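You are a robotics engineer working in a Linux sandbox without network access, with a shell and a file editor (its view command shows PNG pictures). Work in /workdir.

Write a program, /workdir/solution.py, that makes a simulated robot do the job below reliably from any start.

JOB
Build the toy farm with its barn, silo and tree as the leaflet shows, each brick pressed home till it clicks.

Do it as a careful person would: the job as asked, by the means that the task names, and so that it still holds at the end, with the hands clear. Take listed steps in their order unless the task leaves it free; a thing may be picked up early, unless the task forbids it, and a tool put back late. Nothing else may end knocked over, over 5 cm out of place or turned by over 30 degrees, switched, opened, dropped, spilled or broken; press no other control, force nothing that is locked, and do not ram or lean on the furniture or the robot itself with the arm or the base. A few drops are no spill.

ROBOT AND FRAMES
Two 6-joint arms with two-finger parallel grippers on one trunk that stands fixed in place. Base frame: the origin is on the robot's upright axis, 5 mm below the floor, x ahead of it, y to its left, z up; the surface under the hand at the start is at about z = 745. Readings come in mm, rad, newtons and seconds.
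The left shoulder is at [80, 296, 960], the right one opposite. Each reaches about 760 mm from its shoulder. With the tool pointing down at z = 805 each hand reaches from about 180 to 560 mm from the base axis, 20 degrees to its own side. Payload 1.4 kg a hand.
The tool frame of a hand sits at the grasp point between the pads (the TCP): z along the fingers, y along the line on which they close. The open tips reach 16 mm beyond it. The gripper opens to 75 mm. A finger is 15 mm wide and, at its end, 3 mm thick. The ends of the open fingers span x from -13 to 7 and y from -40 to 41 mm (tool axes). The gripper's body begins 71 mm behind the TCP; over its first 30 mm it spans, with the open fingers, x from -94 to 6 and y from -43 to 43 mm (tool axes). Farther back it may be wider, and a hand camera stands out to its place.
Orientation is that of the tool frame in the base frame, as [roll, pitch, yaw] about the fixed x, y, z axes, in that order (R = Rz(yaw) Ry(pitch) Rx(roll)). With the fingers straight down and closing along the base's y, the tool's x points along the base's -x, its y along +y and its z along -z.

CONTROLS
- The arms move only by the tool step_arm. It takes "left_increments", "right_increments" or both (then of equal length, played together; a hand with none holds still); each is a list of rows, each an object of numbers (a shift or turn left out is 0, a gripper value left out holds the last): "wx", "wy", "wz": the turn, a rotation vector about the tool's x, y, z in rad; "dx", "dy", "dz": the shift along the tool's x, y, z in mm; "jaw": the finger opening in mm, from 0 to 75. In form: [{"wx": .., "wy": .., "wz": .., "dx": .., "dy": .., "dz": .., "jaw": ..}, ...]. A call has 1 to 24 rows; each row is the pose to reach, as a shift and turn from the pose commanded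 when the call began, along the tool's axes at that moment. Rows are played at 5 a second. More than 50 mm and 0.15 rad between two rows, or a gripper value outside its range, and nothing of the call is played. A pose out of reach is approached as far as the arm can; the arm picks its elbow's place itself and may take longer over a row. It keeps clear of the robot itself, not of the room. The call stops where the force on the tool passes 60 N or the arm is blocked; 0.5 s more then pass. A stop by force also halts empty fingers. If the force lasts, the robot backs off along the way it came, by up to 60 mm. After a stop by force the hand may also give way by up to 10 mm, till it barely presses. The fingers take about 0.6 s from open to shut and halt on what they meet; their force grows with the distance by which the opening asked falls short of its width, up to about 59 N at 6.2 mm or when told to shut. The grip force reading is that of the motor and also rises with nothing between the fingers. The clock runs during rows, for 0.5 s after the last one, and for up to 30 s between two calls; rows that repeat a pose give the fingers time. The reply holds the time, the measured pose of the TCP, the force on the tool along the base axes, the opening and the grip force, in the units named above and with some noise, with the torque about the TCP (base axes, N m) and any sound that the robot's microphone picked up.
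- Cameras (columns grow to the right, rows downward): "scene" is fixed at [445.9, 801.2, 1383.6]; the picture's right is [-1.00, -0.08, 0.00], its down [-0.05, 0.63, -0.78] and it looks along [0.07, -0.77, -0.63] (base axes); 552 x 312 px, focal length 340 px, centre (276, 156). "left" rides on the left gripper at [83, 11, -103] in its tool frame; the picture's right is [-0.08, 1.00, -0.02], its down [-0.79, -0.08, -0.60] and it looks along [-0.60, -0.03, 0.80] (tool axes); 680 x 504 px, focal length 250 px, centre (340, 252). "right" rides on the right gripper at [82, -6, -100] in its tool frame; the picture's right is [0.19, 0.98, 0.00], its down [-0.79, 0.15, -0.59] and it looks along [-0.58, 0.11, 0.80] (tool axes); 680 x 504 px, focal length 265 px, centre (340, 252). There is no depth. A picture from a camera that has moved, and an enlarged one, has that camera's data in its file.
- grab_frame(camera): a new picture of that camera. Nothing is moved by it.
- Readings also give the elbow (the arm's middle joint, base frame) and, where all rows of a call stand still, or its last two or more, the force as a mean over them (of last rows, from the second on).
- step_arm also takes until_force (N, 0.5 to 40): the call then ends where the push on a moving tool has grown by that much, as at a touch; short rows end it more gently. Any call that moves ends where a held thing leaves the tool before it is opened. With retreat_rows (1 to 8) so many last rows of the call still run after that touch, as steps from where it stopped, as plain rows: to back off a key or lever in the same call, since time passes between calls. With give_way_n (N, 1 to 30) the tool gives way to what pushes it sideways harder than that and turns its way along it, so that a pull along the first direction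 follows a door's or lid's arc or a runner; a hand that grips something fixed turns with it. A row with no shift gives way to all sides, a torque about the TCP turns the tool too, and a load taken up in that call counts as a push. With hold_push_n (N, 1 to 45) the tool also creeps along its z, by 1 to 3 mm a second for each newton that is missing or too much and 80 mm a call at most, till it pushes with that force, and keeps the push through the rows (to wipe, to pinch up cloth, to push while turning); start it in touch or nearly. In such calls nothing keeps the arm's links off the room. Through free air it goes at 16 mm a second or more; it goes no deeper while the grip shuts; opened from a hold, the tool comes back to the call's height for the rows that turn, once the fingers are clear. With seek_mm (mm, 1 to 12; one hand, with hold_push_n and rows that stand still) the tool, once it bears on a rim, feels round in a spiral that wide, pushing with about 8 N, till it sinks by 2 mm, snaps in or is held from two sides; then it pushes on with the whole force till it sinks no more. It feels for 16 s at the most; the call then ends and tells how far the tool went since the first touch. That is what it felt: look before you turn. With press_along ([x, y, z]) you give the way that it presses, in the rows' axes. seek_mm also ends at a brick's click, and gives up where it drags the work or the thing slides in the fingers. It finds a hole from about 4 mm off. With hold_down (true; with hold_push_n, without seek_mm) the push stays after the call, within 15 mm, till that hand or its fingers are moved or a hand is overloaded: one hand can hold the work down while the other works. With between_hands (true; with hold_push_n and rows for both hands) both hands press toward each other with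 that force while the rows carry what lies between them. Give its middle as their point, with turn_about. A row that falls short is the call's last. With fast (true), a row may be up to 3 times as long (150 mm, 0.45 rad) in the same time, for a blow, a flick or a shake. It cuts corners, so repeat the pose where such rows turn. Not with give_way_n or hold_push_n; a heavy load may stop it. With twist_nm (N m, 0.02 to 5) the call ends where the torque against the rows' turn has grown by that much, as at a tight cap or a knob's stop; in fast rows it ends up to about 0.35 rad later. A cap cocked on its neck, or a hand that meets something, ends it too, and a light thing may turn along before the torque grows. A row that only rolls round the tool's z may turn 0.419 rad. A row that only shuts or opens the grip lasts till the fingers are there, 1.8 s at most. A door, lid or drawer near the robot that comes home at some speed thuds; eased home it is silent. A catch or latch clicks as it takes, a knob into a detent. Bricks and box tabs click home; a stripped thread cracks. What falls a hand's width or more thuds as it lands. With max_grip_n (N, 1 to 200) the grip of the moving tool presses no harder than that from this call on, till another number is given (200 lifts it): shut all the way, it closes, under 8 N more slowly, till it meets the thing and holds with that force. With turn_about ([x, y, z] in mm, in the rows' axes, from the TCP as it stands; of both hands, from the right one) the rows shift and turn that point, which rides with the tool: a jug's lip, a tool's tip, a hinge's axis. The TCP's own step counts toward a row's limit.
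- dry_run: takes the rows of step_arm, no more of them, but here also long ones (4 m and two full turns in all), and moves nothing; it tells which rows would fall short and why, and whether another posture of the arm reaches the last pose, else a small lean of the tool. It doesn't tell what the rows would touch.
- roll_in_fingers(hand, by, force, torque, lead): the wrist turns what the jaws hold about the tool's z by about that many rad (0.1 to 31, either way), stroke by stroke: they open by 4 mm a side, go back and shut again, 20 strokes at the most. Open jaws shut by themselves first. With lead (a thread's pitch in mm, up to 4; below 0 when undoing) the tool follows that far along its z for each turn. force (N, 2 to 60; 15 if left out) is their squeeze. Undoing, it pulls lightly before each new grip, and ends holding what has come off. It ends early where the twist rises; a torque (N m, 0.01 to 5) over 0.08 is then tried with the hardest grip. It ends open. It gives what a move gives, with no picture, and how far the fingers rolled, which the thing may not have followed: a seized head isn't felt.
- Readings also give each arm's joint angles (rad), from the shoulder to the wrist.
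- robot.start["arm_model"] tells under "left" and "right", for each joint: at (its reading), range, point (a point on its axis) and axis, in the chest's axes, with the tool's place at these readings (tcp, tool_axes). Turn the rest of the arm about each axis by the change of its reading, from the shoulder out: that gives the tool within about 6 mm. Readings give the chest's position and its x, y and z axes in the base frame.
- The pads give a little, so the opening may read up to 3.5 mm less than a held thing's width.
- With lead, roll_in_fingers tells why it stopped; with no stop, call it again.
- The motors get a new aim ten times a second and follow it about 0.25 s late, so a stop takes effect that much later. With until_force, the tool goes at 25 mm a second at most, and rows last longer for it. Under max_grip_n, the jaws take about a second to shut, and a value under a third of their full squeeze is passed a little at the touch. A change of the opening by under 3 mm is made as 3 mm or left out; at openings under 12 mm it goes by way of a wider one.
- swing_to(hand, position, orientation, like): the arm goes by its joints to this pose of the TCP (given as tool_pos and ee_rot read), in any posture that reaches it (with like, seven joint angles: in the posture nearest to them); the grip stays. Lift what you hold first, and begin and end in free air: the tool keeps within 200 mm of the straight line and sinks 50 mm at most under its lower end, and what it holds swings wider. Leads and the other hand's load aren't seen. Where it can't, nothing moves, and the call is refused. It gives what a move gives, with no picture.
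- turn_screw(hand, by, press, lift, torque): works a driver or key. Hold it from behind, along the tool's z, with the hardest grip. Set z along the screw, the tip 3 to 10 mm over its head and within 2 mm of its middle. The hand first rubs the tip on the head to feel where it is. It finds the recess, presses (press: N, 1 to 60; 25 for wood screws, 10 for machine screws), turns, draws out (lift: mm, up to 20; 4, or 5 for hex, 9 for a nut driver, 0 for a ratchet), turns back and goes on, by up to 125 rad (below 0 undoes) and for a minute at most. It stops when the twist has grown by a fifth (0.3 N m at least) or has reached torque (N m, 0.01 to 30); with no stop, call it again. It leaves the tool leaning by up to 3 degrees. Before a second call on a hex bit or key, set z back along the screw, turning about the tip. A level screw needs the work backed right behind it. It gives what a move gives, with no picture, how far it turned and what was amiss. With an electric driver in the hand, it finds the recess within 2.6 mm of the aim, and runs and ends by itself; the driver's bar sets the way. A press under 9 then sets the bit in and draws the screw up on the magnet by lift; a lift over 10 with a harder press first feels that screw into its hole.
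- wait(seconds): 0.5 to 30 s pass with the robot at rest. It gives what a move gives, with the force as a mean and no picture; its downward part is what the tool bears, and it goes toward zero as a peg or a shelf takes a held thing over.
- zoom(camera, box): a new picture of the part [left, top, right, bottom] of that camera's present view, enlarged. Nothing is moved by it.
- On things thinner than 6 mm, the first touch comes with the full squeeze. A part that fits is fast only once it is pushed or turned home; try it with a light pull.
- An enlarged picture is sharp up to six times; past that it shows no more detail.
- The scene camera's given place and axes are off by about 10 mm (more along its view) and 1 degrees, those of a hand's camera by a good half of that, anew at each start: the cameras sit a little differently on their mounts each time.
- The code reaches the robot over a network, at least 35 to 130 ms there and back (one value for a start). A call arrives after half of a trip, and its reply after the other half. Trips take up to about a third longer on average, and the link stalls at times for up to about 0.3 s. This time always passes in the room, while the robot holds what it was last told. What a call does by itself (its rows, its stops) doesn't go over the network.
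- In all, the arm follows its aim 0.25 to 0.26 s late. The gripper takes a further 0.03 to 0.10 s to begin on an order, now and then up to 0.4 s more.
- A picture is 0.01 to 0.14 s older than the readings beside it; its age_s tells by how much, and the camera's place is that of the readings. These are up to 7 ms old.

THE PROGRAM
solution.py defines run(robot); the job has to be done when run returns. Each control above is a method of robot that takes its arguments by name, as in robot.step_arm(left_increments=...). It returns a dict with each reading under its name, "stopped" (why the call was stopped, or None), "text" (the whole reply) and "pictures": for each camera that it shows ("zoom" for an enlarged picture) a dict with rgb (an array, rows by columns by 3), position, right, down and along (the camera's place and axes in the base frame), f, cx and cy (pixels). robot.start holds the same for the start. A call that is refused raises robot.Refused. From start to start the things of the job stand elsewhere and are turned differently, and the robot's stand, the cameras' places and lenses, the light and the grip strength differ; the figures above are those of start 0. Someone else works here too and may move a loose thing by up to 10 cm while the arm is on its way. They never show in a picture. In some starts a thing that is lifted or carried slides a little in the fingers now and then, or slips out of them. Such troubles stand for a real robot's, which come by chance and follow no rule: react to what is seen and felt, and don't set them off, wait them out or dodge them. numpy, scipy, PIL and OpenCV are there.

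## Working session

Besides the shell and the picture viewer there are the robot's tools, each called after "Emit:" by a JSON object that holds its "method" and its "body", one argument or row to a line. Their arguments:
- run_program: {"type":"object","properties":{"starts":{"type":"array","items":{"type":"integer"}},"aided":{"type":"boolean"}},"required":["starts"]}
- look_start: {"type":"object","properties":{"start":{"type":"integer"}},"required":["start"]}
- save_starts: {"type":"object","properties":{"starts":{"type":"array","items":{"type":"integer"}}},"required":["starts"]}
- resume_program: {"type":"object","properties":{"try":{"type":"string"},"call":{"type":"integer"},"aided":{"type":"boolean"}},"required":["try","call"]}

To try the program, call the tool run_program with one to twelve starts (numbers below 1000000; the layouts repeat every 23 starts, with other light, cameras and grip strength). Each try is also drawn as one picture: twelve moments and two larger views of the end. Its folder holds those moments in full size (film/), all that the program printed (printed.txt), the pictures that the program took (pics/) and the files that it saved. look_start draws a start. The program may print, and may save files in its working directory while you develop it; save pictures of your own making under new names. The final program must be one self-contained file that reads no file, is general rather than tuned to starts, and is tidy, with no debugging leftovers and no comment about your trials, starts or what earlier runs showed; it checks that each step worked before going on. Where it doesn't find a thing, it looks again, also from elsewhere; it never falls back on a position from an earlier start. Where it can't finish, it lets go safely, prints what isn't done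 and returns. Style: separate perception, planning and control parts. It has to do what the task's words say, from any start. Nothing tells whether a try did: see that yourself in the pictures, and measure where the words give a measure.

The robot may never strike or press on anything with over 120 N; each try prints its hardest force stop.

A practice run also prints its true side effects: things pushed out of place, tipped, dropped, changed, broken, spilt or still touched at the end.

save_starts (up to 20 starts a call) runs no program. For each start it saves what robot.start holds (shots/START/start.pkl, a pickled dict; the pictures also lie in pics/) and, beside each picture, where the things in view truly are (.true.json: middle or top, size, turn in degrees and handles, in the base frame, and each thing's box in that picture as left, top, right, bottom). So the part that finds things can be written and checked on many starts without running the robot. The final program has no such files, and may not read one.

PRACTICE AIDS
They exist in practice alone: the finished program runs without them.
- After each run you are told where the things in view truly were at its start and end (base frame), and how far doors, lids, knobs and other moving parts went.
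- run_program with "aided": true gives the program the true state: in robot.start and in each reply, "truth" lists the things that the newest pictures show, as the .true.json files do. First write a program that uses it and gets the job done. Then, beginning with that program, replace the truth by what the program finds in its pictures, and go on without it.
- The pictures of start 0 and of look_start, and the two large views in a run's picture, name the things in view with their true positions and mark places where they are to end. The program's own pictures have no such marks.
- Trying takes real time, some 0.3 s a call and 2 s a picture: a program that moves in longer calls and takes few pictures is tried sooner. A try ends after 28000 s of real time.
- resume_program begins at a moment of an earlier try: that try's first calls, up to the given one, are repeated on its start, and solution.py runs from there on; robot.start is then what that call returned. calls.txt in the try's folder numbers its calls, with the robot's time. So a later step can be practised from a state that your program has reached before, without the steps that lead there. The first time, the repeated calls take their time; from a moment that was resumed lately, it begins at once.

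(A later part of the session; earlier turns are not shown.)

```bash
cd /workdir && sed -n 1900,2330p solution.py
```

```text
def seatings(scene, arms, step):
    """For each arm and grasp that can press the step's piece home: the cost, and the seat in the plate's frame."""
    best = {}
    for arm, seat in itertools.product(arms, seats_of(step)):
        for grasp in GRASPS[step.shape]:
            grip = scene.base @ seat @ grasp.grip
            cost = 2 * reach_cost(arm, grip, SEAT_HOVER) + grasp.cost
            if grasp.tilt < STEEPEST_PRESS and cost < best.get((arm, grasp), [np.inf])[0]:
                cost += crowding_cost(scene, arm, grip, (grasp.width, grasp.opening(TIGHT_ROOM)))
                cost += sight_cost(scene, arm, step.shape, scene.base @ seat, grasp)
                if cost < best.get((arm, grasp), [np.inf])[0]:
                    best[arm, grasp] = cost, seat
    return best


def press_points(shape):
    """Where the fingertips can press on a piece: its middle first."""
    if shape is SLOPE:
        return np.array([[-5.5, y, shape.top] for y in (0, -PITCH, PITCH)])
    length = np.eye(3)[shape.half.argmax()] * max(shape.half.max() - PITCH, PITCH / 2)
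    return UP * shape.top + np.outer((0, -1, 1), length)


def plan_press(scene, arms, point):
    """An arm and a grip frame, in the plate's frame, that set the shut fingertips on a point of the farm, or None."""
    if scene.farm.distance(point + UP[None] * 3)[0] < 0:
        return None
    plans = []
    for arm, heading, tilt in itertools.product(arms, np.arange(4) * np.pi / 2, GRASP_TILTS):
        grip = hand_pose(point, heading, tilt) @ pose(None, -pressing_edge(tilt))
        hover = raised(scene.base @ grip, STUD_HEIGHT)
        cost = reach_cost(arm, hover, SEAT_HOVER) + 10 * abs(tilt)
        cost += crowding_cost(scene, arm, hover, [0])
        if np.isfinite(cost):
            plans.append((cost, (arm, grip, pressing_edge(tilt))))
    return min(plans, key=lambda plan: plan[0])[1] if plans else None


def pressing_edge(tilt):
    """The point of the fingertips that bears on a level face."""
    return np.array([FINGER_FRONT * np.sign(tilt), 0, 0])


def takings(scene, arms, piece):
    """The cost of each arm and grasp that can take a piece where it lies."""
    costs = {}
    for arm in arms:
        for grasp in righting_grasps(arm, piece) if piece.stray else GRASPS[piece.shape]:
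            grip = piece.place @ grasp.grip
            cost = reach_cost(arm, grip, grasp.hover)
            if np.isfinite(cost):
                cost += crowding_cost(scene, arm, grip, [grasp.opening()], [piece])
            if np.isfinite(cost):
                cost += sight_cost(scene, arm, piece.shape, piece.place, grasp)
            if np.isfinite(cost) and mishap_cost(scene, grip) < HOPELESS:
                costs[arm, grasp] = cost
    return costs


def costs_of(seats):
    return {key: cost for key, (cost, _) in seats.items()}


def plan_fetch(scene, arms, seats, pieces):
    """The best way to take one of the pieces straight to its seat: piece, arm, grasp and seat, or None."""
    plans = []
    for piece in pieces:
        for (arm, grasp), cost in takings(scene, arms, piece).items():
            if (arm, grasp) in seats:
                seat_cost, seat = seats[arm, grasp]
                plans.append((cost + seat_cost + norm(piece.middle - scene.base[:3, 3]) / 300, (piece, arm, grasp, seat)))
    return min(plans, key=lambda plan: plan[0])[1] if plans else None


def free_spots(scene, piece, keep_clear):
    """Places on the table where a piece can be put down, and the room around each."""
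    low, high = scene.ground.min(0), scene.ground.max(0)
    spots = np.mgrid[low[0]:high[0]:18, low[1]:high[1]:18].reshape(2, -1).T
    room = -inside_by(keep_clear, spots) - 8
    for other in scene.pieces:
        if other is not piece:
            room = np.minimum(room, norm(spots - other.middle[:2]) - other.shape.radius)
    room -= piece.shape.radius
    usable = (room > 8) & (inside_by(scene.ground, spots) > piece.shape.radius)
    return spots[usable], room[usable]


def plan_ferry(scene, piece, takes, onward, keep_clear):
    """One of the ways to take a piece, and where to put it for one of the onward ones: arm, grasp and place, or None.

    Failing that, the place is one that is easy to reach and near the middle between the arms.
    """
    takes = {key: cost + key[1].cost for key, cost in takes.items()}
    spots, room = free_spots(scene, piece, keep_clear)
    if not takes or not len(spots):
        return None
    yaws = np.arange(0, 2 * np.pi, np.pi / 6)
    places = np.array([pose(rotation(UP * yaw), np.c_[spots, np.full(len(spots), scene.table)]) for yaw in yaws])

    def costs_at_places(options):
        chosen = varied(options)
        return chosen, np.array([options[arm, grasp] + sum(reach_cost(arm, places @ grip, grasp.hover) for grip in grasp.grips_at_rest)
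                                 for arm, grasp in chosen])

    choices, put = costs_at_places(takes)
    detour = 30 + norm(spots - BETWEEN_ARMS) / 20 + 100 * (norm(spots - piece.middle[:2]) < 40)
    again = np.minimum(costs_at_places(onward)[1].min(0), detour) if onward else 0
    total = put + again + 40 / room + norm(spots - piece.middle[:2]) / 200
    least, plan = np.inf, None
    for index in np.argsort(total, axis=None)[:1500]:
        if total.flat[index] + 0.5 >= least:
            break
        choice, *where = np.unravel_index(index, total.shape)
        (arm, grasp), place = choices[choice], places[tuple(where)]
        cost = total.flat[index] + sight_cost(scene, arm, piece.shape, place @ grasp.rest, grasp)
        cost += sum(crowding_cost(scene, arm, place @ grip, [grasp.opening()], [piece]) for grip in grasp.grips_at_rest)
        if cost < least:
            least, plan = cost, (arm, grasp, place @ grasp.rest)
    return plan


def varied(options, most=24):
    """The cheapest options and an even choice of the others."""
    ranked = sorted(options, key=options.get)
    return ranked[:most // 2] + ranked[most // 2::max(1, len(ranked) * 2 // most)]


def neighbours(scene, pieces):
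    """The other pieces that lie so near to some pieces that they may be in the hand's way, the nearest first."""
    gaps = {other: min(norm(other.middle - piece.middle) - piece.shape.radius for piece in pieces) - other.shape.radius
            for other in scene.pieces if other not in pieces}
    return [other for other in sorted(gaps, key=gaps.get) if gaps[other] < 40]


def wanted_drags(scene, arm, piece):
    """The ways that free a piece from the robot's shelf or the buildings, or bring it within easy reach, and their costs."""
    ways = direction(np.arange(24) * np.pi / 12)
    if piece.middle[0] < SHELF_HALF[0] + 90 and abs(piece.middle[1]) < SHELF_HALF[1] + 50:
        return [(80 * ways[0], 0)]
    away = (piece.middle - arm.linkage.foot) * [1, 1, 0]
    drags = [(-unit(away) * np.clip(norm(away) - EASY_REACH, 40, 200), 15)]
    local = apply(inverse(scene.base), piece.middle)
    if scene.buildings and scene.buildings.distance(local[None])[0] < piece.shape.radius + 25:
        room = sum(scene.buildings.distance(local + ways * length) for length in (15, 30, 60))
        drags.append((60 * scene.base[:3, :3] @ ways[room.argmax()], 0))
    return drags


def drags_along(scene, arm, outline, way):
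    """The cost, first grip frame and shift of each drag that takes a piece roughly one way.

    Steep fingers stand on the piece's top. Flat ones would slide off it, so they hook behind it if it is tall enough.
    After a mishap, hooking is the first choice.
    """
    top, height = outline[outline[:, 2] > outline[:, 2].max() - 2].mean(0), np.ptp(outline[:, 2])
    pulls, drags = [], []
    for swerve, share in itertools.product(np.arange(-90, 91, 15) * DEG, (1, 0.7, 0.4)):
        shift = rotation(UP * swerve) @ way * share
        tipping = -inside_by(outline, top - 4 * unit(way) + 0.9 * height * unit(shift))
        pulls.append((3 * abs(swerve) + 2 * swerve ** 4 + 8 * (1 - share) + 0.7 * max(tipping, 0), shift))
    for tilt, roll in itertools.product(np.arange(5, 66, 5) * DEG, np.array([-130, -100, -70, 0, 70, 100, 130]) * DEG):
        hook = np.interp(tilt / DEG, (30, 40), (0, height > BRICK_HEIGHT))
        hold = top - unit(way) * np.interp(hook, (0, 1), (4, inside_by(outline, top)))
        first = hand_pose(hold + 2 * UP, np.arctan2(-way[1], -way[0]), tilt) @ flat_pose(0, 0, 0, roll) @ pose(None, hook * HOOK)
        cost = reach_cost(arm, first, DRAG_HOVER, 0) + 3 * abs(tilt - 20 * DEG) + 8 * np.cos(roll) ** 4
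        cost -= 6 * hook * bool(scene.mishaps)
        if np.isfinite(cost):
            drags += [(cost + 3 * mishap_cost(scene, first) + extra, first, shift) for extra, shift in pulls]
    return drags


def plan_drag(scene, arms, piece):
    """A way to draw a piece along under the shut fingers without tipping it: the arm and its first and last grip frame, or None."""
    outline = apply(piece.place, piece.shape.outline)
    plans = [(cost + extra, arm, first, shift) for arm in arms for way, extra in wanted_drags(scene, arm, piece)
             for cost, first, shift in drags_along(scene, arm, outline, way)]
    ignore = [piece, BASE] if piece.stray else [piece]
    for _, arm, first, shift in sorted(plans, key=lambda plan: plan[0]):
        shifts = np.linspace(0, shift, int(norm(shift) / 10) + 2)
        trail, grips = (apply(piece.place, piece.shape.skin) + shifts[2:, None]).reshape(-1, 3), shifted(first, shifts)
        if inside_by(scene.ground, piece.middle + shift) > 0 and scene.clearance(trail, np.full(len(trail), 6), ignore) > 0:
            if np.isfinite(reach_cost(arm, grips[-1], 0, 0)) and hand_clearance(scene, arm, grips, 0, ignore=[piece]) > 0:
                return arm, first, grips[-1]
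    return None


def plan_base_grip(scene, arms, shift):
    """An arm and a grip frame, in the plate's frame, that hold the plate by its studs all through a shift."""
    plans = []
    for arm, heading, tilt in itertools.product(arms, np.arange(4) * np.pi / 2, GRASP_TILTS):
        aside = direction(heading + np.pi / 2)
        points = BASE.studs + aside * PITCH / 2
        points = points[np.abs(points @ aside) < np.abs(aside[:2] @ BASE.half) - STUD_GRIP / 2]
        tips = points + direction(heading) * np.clip(8 * tilt, -3, 3) + UP * (FINGER_FRONT * abs(np.sin(tilt)) - STUD_HEIGHT)
        grips = hand_pose(tips, heading, tilt)
        costs = np.maximum(*(reach_cost(arm, shifted(scene.base, end) @ grips, HOVER) for end in (0, shift)))
        plans += zip(costs + norm(points) / 20 + 3 * abs(tilt), itertools.repeat(arm), grips)
    for cost, arm, grip in sorted(plans, key=lambda plan: plan[0]):
        grips = shifted(scene.base @ grip, np.linspace(0, shift, 12))
        if np.isfinite(cost) and hand_clearance(scene, arm, grips, STUD_GRIP + 4, ignore=[BASE]) > 0:
            return arm, grip
    return None


def plan_base_shift(scene, arms):
    """The shift of the base plate, as small as will do, after which the arms reach every seat with ease."""
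    shifts = np.mgrid[-240:241:12, -240:241:12, :1].reshape(3, -1).T
    corners = apply(scene.base, BASE.corners)
    shifts = shifts[inside_by(scene.ground, corners + shifts[:, None]).min(1) > -5]
    bases = shifted(scene.base, shifts)[:, None]
    cost = norm(shifts) / 120 + 1.0 * (norm(shifts) > 0)
    worst = np.zeros(len(shifts))
    for step in scene.to_build:
        grips = np.array([seat @ grasp.grip for seat in seats_of(step)[:1] for grasp in GRASPS[step.shape]
                          if grasp.cost < 0.5 and abs(grasp.grip[1, 1]) > (0.8 if step.shape is ROUND else 0.99)])
        easiest = np.min([reach_cost(arm, raised(bases @ grips, SEAT_HOVER)).min(1) for arm in arms], 0)
        worst = np.maximum(worst, easiest.clip(0, 50))
    cost += 2 * worst
    for index in np.argsort(cost)[:200]:
        cost[index] += 0.5 * len(pieces_in_way(scene, shifts[index])) - 100
    return shifts[cost.argmin()]


def swept_by_base(scene, shift):
    corners = apply(scene.base, BASE.corners)
    return np.vstack([corners, corners + shift])


def pieces_in_way(scene, shift):
    if not norm(shift):
        return []
    swept = swept_by_base(scene, shift)
    return [piece for piece in scene.pieces if inside_by(swept, apply(piece.place, piece.shape.skin)).max() > -12]


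def away_from_neighbours(scene, step):
    """A level unit vector in the plate's frame that leads away from pieces right beside the seat, or zero."""
    beside = [step.seat[:3, 3] - other.seat[:3, 3] for other in scene.built]
    return unit(sum((gap * [1, 0, 0] for gap in beside if abs(gap[2]) < 1 and norm(gap) < 2.2 * PITCH), np.zeros(3)))


# ======================================================================================
# The job: moving about and looking
# ======================================================================================

SURVEY_BOXES = [(155, 0, 525, 274), (0, 0, 370, 274), (310, 0, 680, 274)]
# Spots that the left hand's camera is pointed at, in rounds; the right one takes their mirror images.
SURVEY_SPOTS = [[(300, 250), (460, 300), (650, 250)], [(620, 450), (420, 520), (260, 480), (200, 330)], [(320, 40), (600, 40)]]
BASE_SPOTS = [(460, 0), (600, 0), (460, 200), (460, -200), (330, 0)]


def disc(point, radius):
    return point + radius * direction(np.arange(8) * np.pi / 4)


class Scout:
    """Takes the hands from place to place, one at a time, and keeps the scene up to date with their cameras."""

    def __init__(self, arms, scene):
        self.arms, self.scene, self.parked = arms, scene, set()

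    def park(self, arm):
        if arm not in self.parked:
            side = np.sign(arm.linkage.foot[1])
            rest = hand_pose([290, side * 460, self.scene.table + 170], side * 0.6)
            arm.follow(route(self.scene, arm, rest, FULLY_OPEN), FULLY_OPEN)
            self.parked.add(arm)

    def go(self, arm, grip, opening=None):
        """Takes a hand to a grip frame, once the other arm is out of the way."""
        for other in self.arms:
            if other is not arm:
                self.park(other)
        self.parked.discard(arm)
        arm.follow(route(self.scene, arm, grip, max(arm.opening, opening or 0)), opening)

    def go_to_see(self, arm, point, height, turn=0.0, tilt=10 * DEG):
        grip = vantage(self.scene, arm, np.array([*point[:2], self.scene.table]), height, turn, tilt)
        if grip is not None:
            self.go(arm, grip, None if arm.load else FULLY_OPEN)
        return grip is not None

    def nearest_arm(self, point):
        """The arm to look at a point with: the one that holds a piece, or else the nearer one."""
        return min(self.arms, key=lambda arm: (not arm.load, norm(point - arm.linkage.foot)))

    def find_base(self, arm):
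        scene = self.scene
        spots = [] if scene.base is None else [scene.base[:2, 3]]
        for turn, spot in itertools.product((0, 0.8), spots + BASE_SPOTS):
            if self.go_to_see(arm, spot, 270, turn) and any(scene.sight_base(arm, arm.look(box=box)) for box in SURVEY_BOXES):
                return
        raise Setback("the base plate was not found")

    def view_base(self, arm, height, turn=0.0, tilt=10 * DEG):
        """A close view in which the whole farm was found, or None."""
        scene = self.scene
        if self.go_to_see(arm, scene.base[:3, 3], height, turn, tilt):
            view = arm.look(apply(scene.base, list(itertools.product(*zip(scene.farm.low, scene.farm.high)))))
            if scene.sight_base(arm, view):
                return view
        return None

    def calibrate(self):
        """Learns the arms' errors from views of the base plate, and over again if it was moved meanwhile."""
        for arm in self.arms:
            spot = arm.linkage.foot * [0, 0.5, 0] + [430, 0, 0]
            if not any(self.go_to_see(arm, spot, 270, turn) and arm.find_mount() for turn in (0, 0.6, -0.6)):
                raise Setback(f"the {arm.side} camera does not show the fingers")
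        for _ in range(3):
            self.scene.surveyor.start_afresh()
            for arm in self.arms[::-1]:
                self.find_base(arm)
                for height, turn, tilt in ((190, -60, 0), (200, 0, 30), (190, 60, 10), (180, 0, 0)):
                    if not self.view_base(arm, height, turn * DEG, tilt * DEG):
                        self.find_base(arm)
            if self.view_base(self.arms[1], 200) and not self.scene.surveyor.surprised:
                return

    def examine(self, arm, view, for_strays):
        """Notes the pieces in a view, and looks closer at each patch that has the colour of one that is still missing."""
        scene = self.scene
        scene.sight_pieces(view)
        for kind in filter(scene.tones.get, scene.missing() * for_strays):
            for point in scene.leads(view, kind):
                if kind in scene.missing():
                    scene.sight_stray(arm.look(disc(point, 25 + 1.5 * SHAPES[kind].radius)), kind, point)

    def survey(self, turn=0.0, height=290, for_strays=False):
        """Looks over the table until no piece is missing."""
        for number, spots in enumerate(SURVEY_SPOTS):
            for arm, (x, y) in itertools.product(self.arms[::1 if number % 2 else -1], spots):
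                spot = x, y * np.sign(arm.linkage.foot[1])
                if self.scene.missing() and self.go_to_see(arm, spot, height, turn, 5 * DEG):
                    for box in SURVEY_BOXES:
                        self.examine(arm, arm.look(box=box), for_strays)

    def inspect(self, point, radius=100, turn=0.0, for_strays=False):
        arm = self.nearest_arm(point)
        if self.go_to_see(arm, point, 90 + radius, turn) or self.go_to_see(arm, point, 290, turn):
            view = arm.look(disc(point, radius))
            if norm(point[:2] - self.scene.base[:2, 3]) < radius:
                self.scene.sight_base(arm, view)
            self.examine(arm, view, for_strays)

    def take_stock(self, wanted):
        """Makes the known pieces agree with what the design still needs, as far as looking can."""
        scene = self.scene
        if not len(scene.ground):
            self.survey()
            scene.mark_ground()
        for kind in SHAPES:
            for piece in scene.stock(kind)[0]:
                if scene.stock(kind)[1] > 0 and piece in scene.pieces and not piece.confirmed:
                    self.inspect(piece.middle)
            for piece in scene.stock(kind)[0]:
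                piece.confirmed = scene.stock(kind)[1] > 0
        spots, scene.lost_at = scene.lost_at, []
        for (radius, turn), spot in itertools.product(((150, 0), (110, 1.2), (110, -1.2)), spots):
            if scene.missing():
                self.inspect(spot, radius, turn, for_strays=True)
        for turn, height in ((0, 290), (0.9, 250), (-0.9, 250)):
            if looks(wanted) in scene.missing():
                self.survey(turn, height, for_strays=True)
        if looks(wanted) in scene.missing():
            raise Defeat(f"a {wanted} is missing")


# ======================================================================================
# The job: handling the pieces
# ======================================================================================

PRESS_FORCES = (12, 18, 24, 30, 38, 46)
TIPS = np.zeros(3)
# Heights above its seat at which a piece is seen to be home, and to ride on the studs' rims.
HOME, ON_RIMS = 1.2, 3.3


def studs_entered(shape, off):
    """Whether a piece that rests at this pose in its seat's frame has the studs in it."""
    height = off[2, 3] + 0.8 * max(norm(off[:2, 3]) - 0.45, 0)
    if lean_of(off) > 3 * DEG:
        height += lean_of(off) * shape.radius + 0.6
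    return height < STUD_HEIGHT - 0.3


class Handler:
    """The things that a hand does with a piece or with the base plate. Each raises a Setback if it fails."""

    def __init__(self, scene, scout, ear):
        self.scene, self.scout, self.ear = scene, scout, ear
        self.press_again = False

    @property
    def all_home(self):
        return not self.press_again and not self.ear.open_joints

    def approach(self, arm, piece, grasp):
        """Goes to above a piece and makes sure that it still lies as planned, with room for the fingers."""
        scene, planned, opening = self.scene, piece.place, grasp.opening()
        self.scout.go(arm, raised(planned @ grasp.grip, grasp.hover), opening)
        view = arm.look(disc(piece.middle, piece.shape.radius + 45))
        scene.sight_pieces(view)
        if piece in scene.pieces:
            scene.sight_piece(arm, view, piece)
        gap = pose_gap(planned, piece.place)
        turn = wrap(gap[5], piece.shape.period)
        piece.place = piece.place @ flat_pose(0, 0, 0, turn - gap[5])
        if piece not in scene.pieces or norm(gap[:2]) > 10 or abs(turn) > 8 * DEG:
            raise Setback(f"the {piece.kind} is not where it was")
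        if hand_clearance(scene, arm, [piece.place @ grasp.grip], opening, ignore=[piece]) < -2:
            raise Setback(f"there is no room to take the {piece.kind}")

    def pick(self, arm, piece, grasp):
        shape = piece.shape
        self.approach(arm, piece, grasp)
        arm.settle(raised(piece.place @ grasp.grip, 22), grasp.room / 4.5, 5, 3)
        arm.move(raised(piece.place @ grasp.grip, 1.5 if shape.height > PLATE_HEIGHT else 3))
        if not self.scene.sight_piece(arm, arm.look(apply(piece.place, shape.outline)), piece):
            raise Setback(f"the {piece.kind} is not between the fingers")
        arm.settle(piece.place @ grasp.grip, 1.8, 1.5 if shape.height > PLATE_HEIGHT else 0.8)
        arm.ease(0)
        if not grasp.fits(arm.opening):
            self.scene.forget(piece)
            self.let_go(arm, grasp.opening())
            raise Setback(f"the fingers did not close squarely on the {piece.kind}")
        self.scene.pieces.remove(piece)
        arm.load = Load(piece, grasp, between_pads(shape, inverse(arm.grip) @ piece.place))
        arm.move(raised(arm.grip, 15))
```

```bash
cd /workdir && sed -n 2330,2740p solution.py
```

```text
        arm.move(raised(arm.grip, 15))

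    def check_load(self, arm, also=np.empty((0, 3))):
        """A view of the held piece and of some other points, or None if the piece is not seen to sit well in the fingers."""
        piece = arm.load.piece
        if arm.empty:
            raise Setback(f"the {piece.kind} has slipped out of the fingers")
        view = arm.take_picture(arm.frame_around(np.vstack([apply(arm.carried, piece.shape.outline), also])))
        return view if arm.load.grasp.fits(arm.opening) and self.scene.sight_load(arm, view) else None

    def let_go(self, arm, opening):
        arm.ease()
        arm.ease(opening)
        arm.load = None

    def put_down(self, arm, place):
        """Sets the held piece on the table. Unless it is known to stand there, it has to be looked for again."""
        scene, load, piece = self.scene, arm.load, arm.load.piece
        self.scout.go(arm, raised(place @ inverse(load.in_hand), 15 + piece.stray * piece.shape.radius / 2))
        sure = self.check_load(arm)
        grip = place @ inverse(load.in_hand)
        if hand_clearance(scene, arm, [grip], load.grasp.width) < 0:
            sure, grip = False, raised(place @ load.grasp.grip, 2)
        arm.push([raised(grip, height) for height in (14, 8, 3, 0, -1, -1)], [0, 0, 0, 1, 2, 2], load.in_hand[:3, 3])
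        if sure and arm.carried[2, 3] > place[2, 3] + 5:
            raise Setback(f"something lies where the {piece.kind} was to go")
        piece.place = flat_pose(*arm.carried[:2, 3], scene.table, yaw_of(arm.carried))
        self.let_go(arm, load.grasp.opening() if sure else FULLY_OPEN)
        scene.pieces.append(piece)
        if piece.stray or not sure:
            scene.forget(piece)
        arm.move(raised(arm.grip, 30))

    def drag(self, piece, arm, first, last):
        """Draws a piece across the table under the shut fingers."""
        arm.set_fingers(0)
        self.scout.go(arm, raised(first, DRAG_HOVER))
        arm.push([raised(first, height) for height in (14, 7, 2, -2, -3)], [0, 0, 0, 2, 3], TIPS)
        shift, level = last[:3, 3] - first[:3, 3], arm.grip[2, 3]
        grips = shifted(raised(first, -3), np.linspace(0, shift, int(norm(shift) / 10) + 2))
        arm.push(grips, [3] * len(grips), TIPS)
        if arm.grip[2, 3] < level - 10:
            self.scene.mishaps.append(first)
        self.scene.lost_at.append(piece.middle)
        piece.place = shifted(piece.place, (arm.grip[:3, 3] - first[:3, 3]) * [1, 1, 0])
        arm.ease()
        arm.move(raised(arm.grip, DRAG_HOVER))
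        if piece.stray:
            self.scene.surveyor.plate_may_have_moved()
            self.scout.find_base(arm)
        self.scout.inspect(piece.middle)

    def shift_base(self, arm, grip, shift):
        """Slides the base plate over the table, holding it by its studs."""
        scene = self.scene
        planned = scene.base
        self.scout.go(arm, raised(planned @ grip, 20), STUD_GRIP + 4)
        if not scene.sight_base(arm, arm.look(disc((planned @ grip)[:3, 3], 70))) or not about_same(planned, scene.base):
            raise BaseMoved()
        arm.settle(raised(scene.base @ grip, 6), 1.0, 1.5)
        arm.push([scene.base @ grip] * 2, [1, 2], TIPS)
        arm.set_fingers(0)
        start = arm.grip
        grips = shifted(start, np.linspace(0, shift, int(norm(shift) / 10) + 2))
        try:
            arm.push([*grips, grips[-1]], [1] * (len(grips) + 1), TIPS)
        finally:
            self.let_go(arm, STUD_GRIP + 4)
            scene.surveyor.plate_may_have_moved((arm.grip - start)[:3, 3] * [1, 1, 0])
            scene.base = scene.surveyor.base
        arm.move(raised(arm.grip, HOVER))
        self.scout.find_base(arm)

    def sight_seat(self, arm, seat, learn=False):
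        """Looks at the held piece and the plate together, and gives the piece's pose in its seat's frame."""
        scene = self.scene
        before = scene.base
        view = self.check_load(arm, disc(apply(before, seat[:3, 3] * [0.75, 0.75, 0]), 58))
        if not view:
            raise Setback(f"the {arm.load.piece.kind} has slipped in the fingers")
        if not scene.sight_base(arm, view, learn, before) or not about_same(before, scene.base):
            raise BaseMoved()
        return inverse(scene.base @ seat) @ arm.carried

    def grip_over(self, arm, seat, height, aside=0.0):
        return self.scene.base @ shifted(seat, UP * height + aside) @ inverse(arm.load.in_hand)

    def set_on_studs(self, arm, seat, aside, nudge):
        """Lines the piece up just over its studs, lowers it, and gives its pose in its seat's frame."""
        scene, load = self.scene, arm.load
        arm.settle(self.grip_over(arm, seat, 7.5, 1.5 * aside), 2.0, 1.8)
        for within in (0.3, 0.4, 0.5, 0.6):
            off = self.sight_seat(arm, seat)
            gap, foot = off[2, 3] - STUD_HEIGHT, load.in_hand[:3, 3]
            if studs_entered(load.piece.shape, raised(off, 0.3)):
                break
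            if lean_of(off) > 2.5 * DEG or gap > 9:
                arm.settle(self.grip_over(arm, seat, 8, 2.5 * aside), 1.5, 1.8)
                continue
            if gap < 1:
                arm.hop(2.5 - gap)
                gap = 2.5
            leeway = aside * max(0.0, gap * arm.slant(foot) @ scene.base[:3, :3] @ aside)
            if arm.line_up(self.grip_over(arm, seat, STUD_HEIGHT, leeway + nudge), foot, load.piece.shape.radius, within):
                break
        load.on_studs, self.ear.clicked = True, False
        self.ear.count(1)
        scene.surveyor.plate_may_have_moved()
        arm.land(self.grip_over(arm, seat, STUD_HEIGHT, nudge), foot, 7)
        off = self.sight_seat(arm, seat)
        return off

    def press_held(self, arm, seat, height, insist):
        """Presses the piece down harder and harder, keeping it square. Tells whether it has gone past the studs' rims."""
        for force in PRESS_FORCES:
            if height < HOME and (self.ear.clicked or force > 30):
                break
            square = pose(self.grip_over(arm, seat, 0), arm.grip[:3, 3])
            arm.push([square] * 2, [force - 2, force], arm.load.in_hand[:3, 3])
            if self.ear.clicked or force >= 30:
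                height = self.sight_seat(arm, seat)[2, 3]
                if force >= 30 and height > ON_RIMS and not insist:
                    return False
        self.press_again = height > HOME
        return True

    def attach(self, arm, seat):
        """Carries the held piece to its seat, presses it onto the studs and lets go."""
        load = arm.load
        aside, nudge = away_from_neighbours(self.scene, load.step), np.zeros(3)
        load.tries += 1
        self.scout.go(arm, self.grip_over(arm, seat, SEAT_HOVER if norm(aside) else 18, 4 * aside))
        self.sight_seat(arm, seat, learn=True)
        if norm(aside):
            arm.settle(self.grip_over(arm, seat, 26, 4 * aside), 2.5, 3)
            arm.move(self.grip_over(arm, seat, 8, 4 * aside))
        for count in range(5):
            off = self.set_on_studs(arm, seat, aside, nudge)
            likely_in = studs_entered(load.piece.shape, raised(off, -0.12 * count)) or not self.ear.open_joints
            if likely_in and self.press_held(arm, seat, off[2, 3], count > 2):
                return self.leave_on_studs(arm)
            load.on_studs, nudge = False, 0.6 * nudge - 0.35 * unit(seat[:3, :2] @ off[:2, 3])
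            self.ear.count(-1)
            arm.ease()
            arm.hop(2.5)
        raise Setback(f"the {load.step} does not go onto its studs")

    def leave_on_studs(self, arm):
        scene, load = self.scene, arm.load
        arm.release(load.grasp.opening(TIGHT_ROOM), load.in_hand[:3, 3])
        if arm.opening < load.grasp.width + 2:
            arm.set_fingers(load.grasp.opening(TIGHT_ROOM))
        arm.load, scene.last_piece = None, load.piece
        scene.set_built(scene.built + [load.step])
        self.press_again |= load.step in TOP_PIECES
        arm.move(raised(arm.grip, 35))

    def sight_built(self, arm, step):
        """The pose of a piece of the farm in its seat's frame, or None if it is not seen there."""
        scene = self.scene
        view = arm.look(np.vstack([apply(scene.base @ step.seat, step.shape.outline),
                                   disc(apply(scene.base, step.seat[:3, 3] * [0.75, 0.75, 0]), 58)]))
        before = scene.base
        if not scene.sight_base(arm, view, False, before) or not about_same(before, scene.base):
            raise BaseMoved()
        return scene.sight_built(view, step)

    def press_at(self, arm, top, edge):
        """Presses with an edge of the shut fingertips in a grip frame: firmly, and harder while a click is still owed."""
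        arm.ease(0)
        arm.settle(raised(top, 5), 1.5, 2)
        self.scene.surveyor.plate_may_have_moved()
        arm.land(top, edge, 7)
        for force in PRESS_FORCES:
            if force < 30 or self.ear.open_joints:
                arm.push([pose(top, arm.grip[:3, 3])] * 2, [force - 2, force], edge)
        arm.ease()
        arm.move(raised(arm.grip, 24))

    def press_with_fingertips(self, step):
        """Presses a piece of the farm home, with all that lies under it, if its top can be got at.

        A click between two calls goes unheard, so a piece that sits flush and bears the hardest press is home too.
        """
        scene, ear, off = self.scene, self.ear, None
        for point, flush, leeway in zip(apply(step.seat, press_points(step.shape)), (0.4, 0.7, 1.0), (1.0, 0.6, 0.0)):
            plan = plan_press(scene, self.scout.arms, point)
            if not plan:
                continue
            arm, grip, edge = plan
            self.scout.go(arm, raised(scene.base @ grip, 24), 40)
            off = self.sight_built(arm, step)
            astray = off is None or norm(off[:2, 3]) > (leeway if off[2, 3] > ON_RIMS else 2.5)
            if astray and step is scene.built[-1] and ear.open_joints:
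                scene.unbuild_last(off)
                ear.count(-1)
                self.press_again = False
                raise Setback(f"the {step} is not on its studs")
            off = pose() if off is None else off
            ear.count(off[2, 3] > 1.5 * HOME and not ear.open_joints)
            self.press_at(arm, raised(scene.base @ grip, max(off[2, 3], 0)), edge)
            if off[2, 3] < flush and not ear.clicked:
                ear.note("click")
            if not ear.open_joints or off[2, 3] < flush:
                return
        if off is not None:
            raise Setback(f"the {step} did not click")

    def press_home(self):
        """Presses on the top pieces, the newest first, till all that was loose has clicked."""
        for step in self.scene.built[::-1]:
            self.press_with_fingertips(step)
            if not self.ear.open_joints:
                break
        self.ear.open_joints, self.press_again = 0, False


# ======================================================================================
# The job: what to do next
# ======================================================================================


class Builder:
    """Works through the design, and finds back to a safe state after each setback."""

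    def __init__(self, robot):
        ear = Ear()
        self.arms = [Arm(robot, side, ear) for side in ("left", "right")]
        self.scene = Scene([arm.calibration for arm in self.arms])
        self.scout = Scout(self.arms, self.scene)
        self.handler = Handler(self.scene, self.scout, ear)
        self.site, self.ready, self.approved = None, False, False

    def ferry(self, piece, onward, keep_clear):
        plan = plan_ferry(self.scene, piece, takings(self.scene, self.arms, piece), onward, keep_clear)
        if plan:
            arm, grasp, place = plan
            self.handler.pick(arm, piece, grasp)
            self.handler.put_down(arm, place)
        return bool(plan)

    def drag(self, piece):
        self.scout.inspect(piece.middle, turn=0.7 * piece.stray)
        if piece not in self.scene.pieces:
            raise Setback(f"the {piece.kind} is not where it was")
        plan = plan_drag(self.scene, self.arms, piece)
        if plan:
            self.handler.drag(piece, *plan)
        return bool(plan)

    def bring_nearer(self, pieces, onward, keep_clear):
        """Moves one of the pieces to where it is of more use, or else one that hems them in."""
        pieces = sorted(pieces, key=lambda piece: norm(piece.middle - self.scout.nearest_arm(piece.middle).linkage.foot))
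        if not (any(self.ferry(piece, onward, keep_clear) for piece in pieces) or any(map(self.drag, pieces))
                or any(self.ferry(other, {}, keep_clear) or self.drag(other) for other in neighbours(self.scene, pieces))):
            self.scene.forget(pieces[0])
            raise Setback(f"the {pieces[0].kind} cannot be reached")

    def prepare_site(self):
        """Does the next thing toward a base plate on which the arms reach every seat."""
        scene = self.scene
        shift = plan_base_shift(scene, self.arms)
        plan = norm(shift) and plan_base_grip(scene, self.arms, shift)
        if pieces_in_way(scene, shift):
            self.bring_nearer(pieces_in_way(scene, shift), {}, swept_by_base(scene, shift))
        elif plan:
            self.handler.shift_base(*plan, shift)
        else:
            self.site = scene.base

    def clear_seat(self, step):
        """Takes away a piece that lies near a seat at which no hand can get."""
        scene, self.site = self.scene, None
        around = disc(apply(scene.base, step.seat[:3, 3]), step.shape.radius + 60)
        near = [piece for piece in scene.pieces if inside_by(around, piece.middle) > 0]
        if not near:
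            raise Setback(f"no hand can get at the seat of the {step}")
        self.bring_nearer(near, {}, np.vstack([swept_by_base(scene, 0), around]))

    def put_aside(self, arm, onward):
        scene, load = self.scene, arm.load
        load.piece.place = arm.carried
        plan = plan_ferry(scene, load.piece, {(arm, load.grasp): 0}, onward, swept_by_base(scene, 0))
        if not plan:
            raise Setback(f"there is no room to put the {load.piece.kind} down")
        self.handler.put_down(arm, plan[2])

    def deliver(self, arm, step):
        """Attaches the held piece if that can be done, or else puts it down."""
        load = arm.load
        seats = seatings(self.scene, self.arms, step) if load.step is step else {}
        if (arm, load.grasp) in seats and load.tries < 2:
            self.handler.attach(arm, seats[arm, load.grasp][1])
        else:
            self.put_aside(arm, costs_of(seats))

    def advance(self, step):
        """Does the next thing that a step needs."""
        scene = self.scene
        for arm in self.arms:
            if arm.load:
                return self.deliver(arm, step)
        if not self.handler.all_home:
            return self.handler.press_home()
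        self.scout.take_stock(step.kind)
        strays = [piece for piece in scene.pieces if piece.stray]
        if strays:
            return self.bring_nearer(strays, {}, swept_by_base(scene, 0))
        if self.site is None or not about_same(self.site, scene.base):
            return self.prepare_site()
        seats = seatings(scene, self.arms, step)
        if not seats:
            return self.clear_seat(step)
        plan = plan_fetch(scene, self.arms, seats, scene.candidates(step.kind))
        if not plan:
            return self.bring_nearer(scene.candidates(step.kind), costs_of(seats), swept_by_base(scene, 0))
        piece, arm, grasp, seat = plan
        self.handler.pick(arm, piece, grasp)
        arm.load.step = step
        return self.handler.attach(arm, seat)

    def recover(self, setback):
        """Gets the hands into free air, and looks at what the setback may have changed."""
        scene = self.scene
        for arm in self.arms:
            if arm in self.scout.parked:
                continue
            scene.mishaps.append(arm.calibration.grip(arm.goal))
            if arm.load and arm.load.on_studs:
                self.handler.leave_on_studs(arm)
            arm.ease()
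            if arm.load and arm.empty:
                scene.lost_at.append(np.r_[arm.carried[:2, 3], scene.table])
                arm.load = None
            arm.move(raised(arm.grip, HOVER))
            if isinstance(setback, BaseMoved):
                self.scout.find_base(arm)
            elif arm.load:
                self.scout.inspect(np.r_[arm.carried[:2, 3], scene.table])

    def persist(self, action, done, patience):
        """Repeats an action until something is done, recovering from setbacks on the way."""
        trouble = None
        for _ in range(patience):
            try:
                if trouble:
                    self.recover(trouble)
                    trouble = None
                if not done():
                    action()
            except Setback as setback:
                print(f"Setback: {setback}.")
                trouble = setback
            if done() and not trouble:
                return
        raise Defeat(trouble or "there was no headway")

    def review(self):
        """Looks over the finished farm, from other sides too if a top piece is not seen in its place."""
        amiss = [step for step in TOP_PIECES if step.seat[2, 3] > BASE.height]
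        for turn in (0, 0.9, -0.9):
            view = self.scout.view_base(self.scout.nearest_arm(self.scene.base[:3, 3]), 270, turn)
            offsets = {step: view and self.scene.sight_built(view, step) for step in amiss}
            amiss = [step for step, off in offsets.items() if off is None or norm(off[:3, 3]) > ON_RIMS]
            if not amiss:
                self.approved = True
                return
        raise Setback(f"the {amiss[0]} is not seen in its place")

    def begin(self):
        for arm in self.arms:
            arm.relax()
        self.scout.calibrate()
        self.ready = True

    def build(self):
        scene = self.scene
        self.persist(self.begin, lambda: self.ready, 4)
        for step in DESIGN:
            self.persist(lambda: self.advance(step), lambda: step in scene.built and self.handler.all_home, 24)
            scene.mishaps.clear()
        self.persist(self.review, lambda: self.approved, 2)

    def put_loads_aside(self):
        for arm in self.arms:
            self.persist(lambda: self.put_aside(arm, {}), lambda: not arm.load, 5)

    def take_hands_clear(self):
        for arm in self.arms:
            if arm.load:
                self.handler.let_go(arm, FULLY_OPEN)
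            self.scout.park(arm)

    def withdraw(self):
        self.persist(self.take_hands_clear, lambda: len(self.scout.parked) == len(self.arms), 4)


def run(robot):
    builder = Builder(robot)
    for stage in (builder.build, builder.put_loads_aside, builder.withdraw):
        try:
            stage()
        except Defeat as defeat:
            print(f"Giving up: {defeat}.")
    left = ", ".join(map(str, builder.scene.to_build)) or "the last check"
    print("The farm is built." if builder.approved else f"Not done: {left}.")
```

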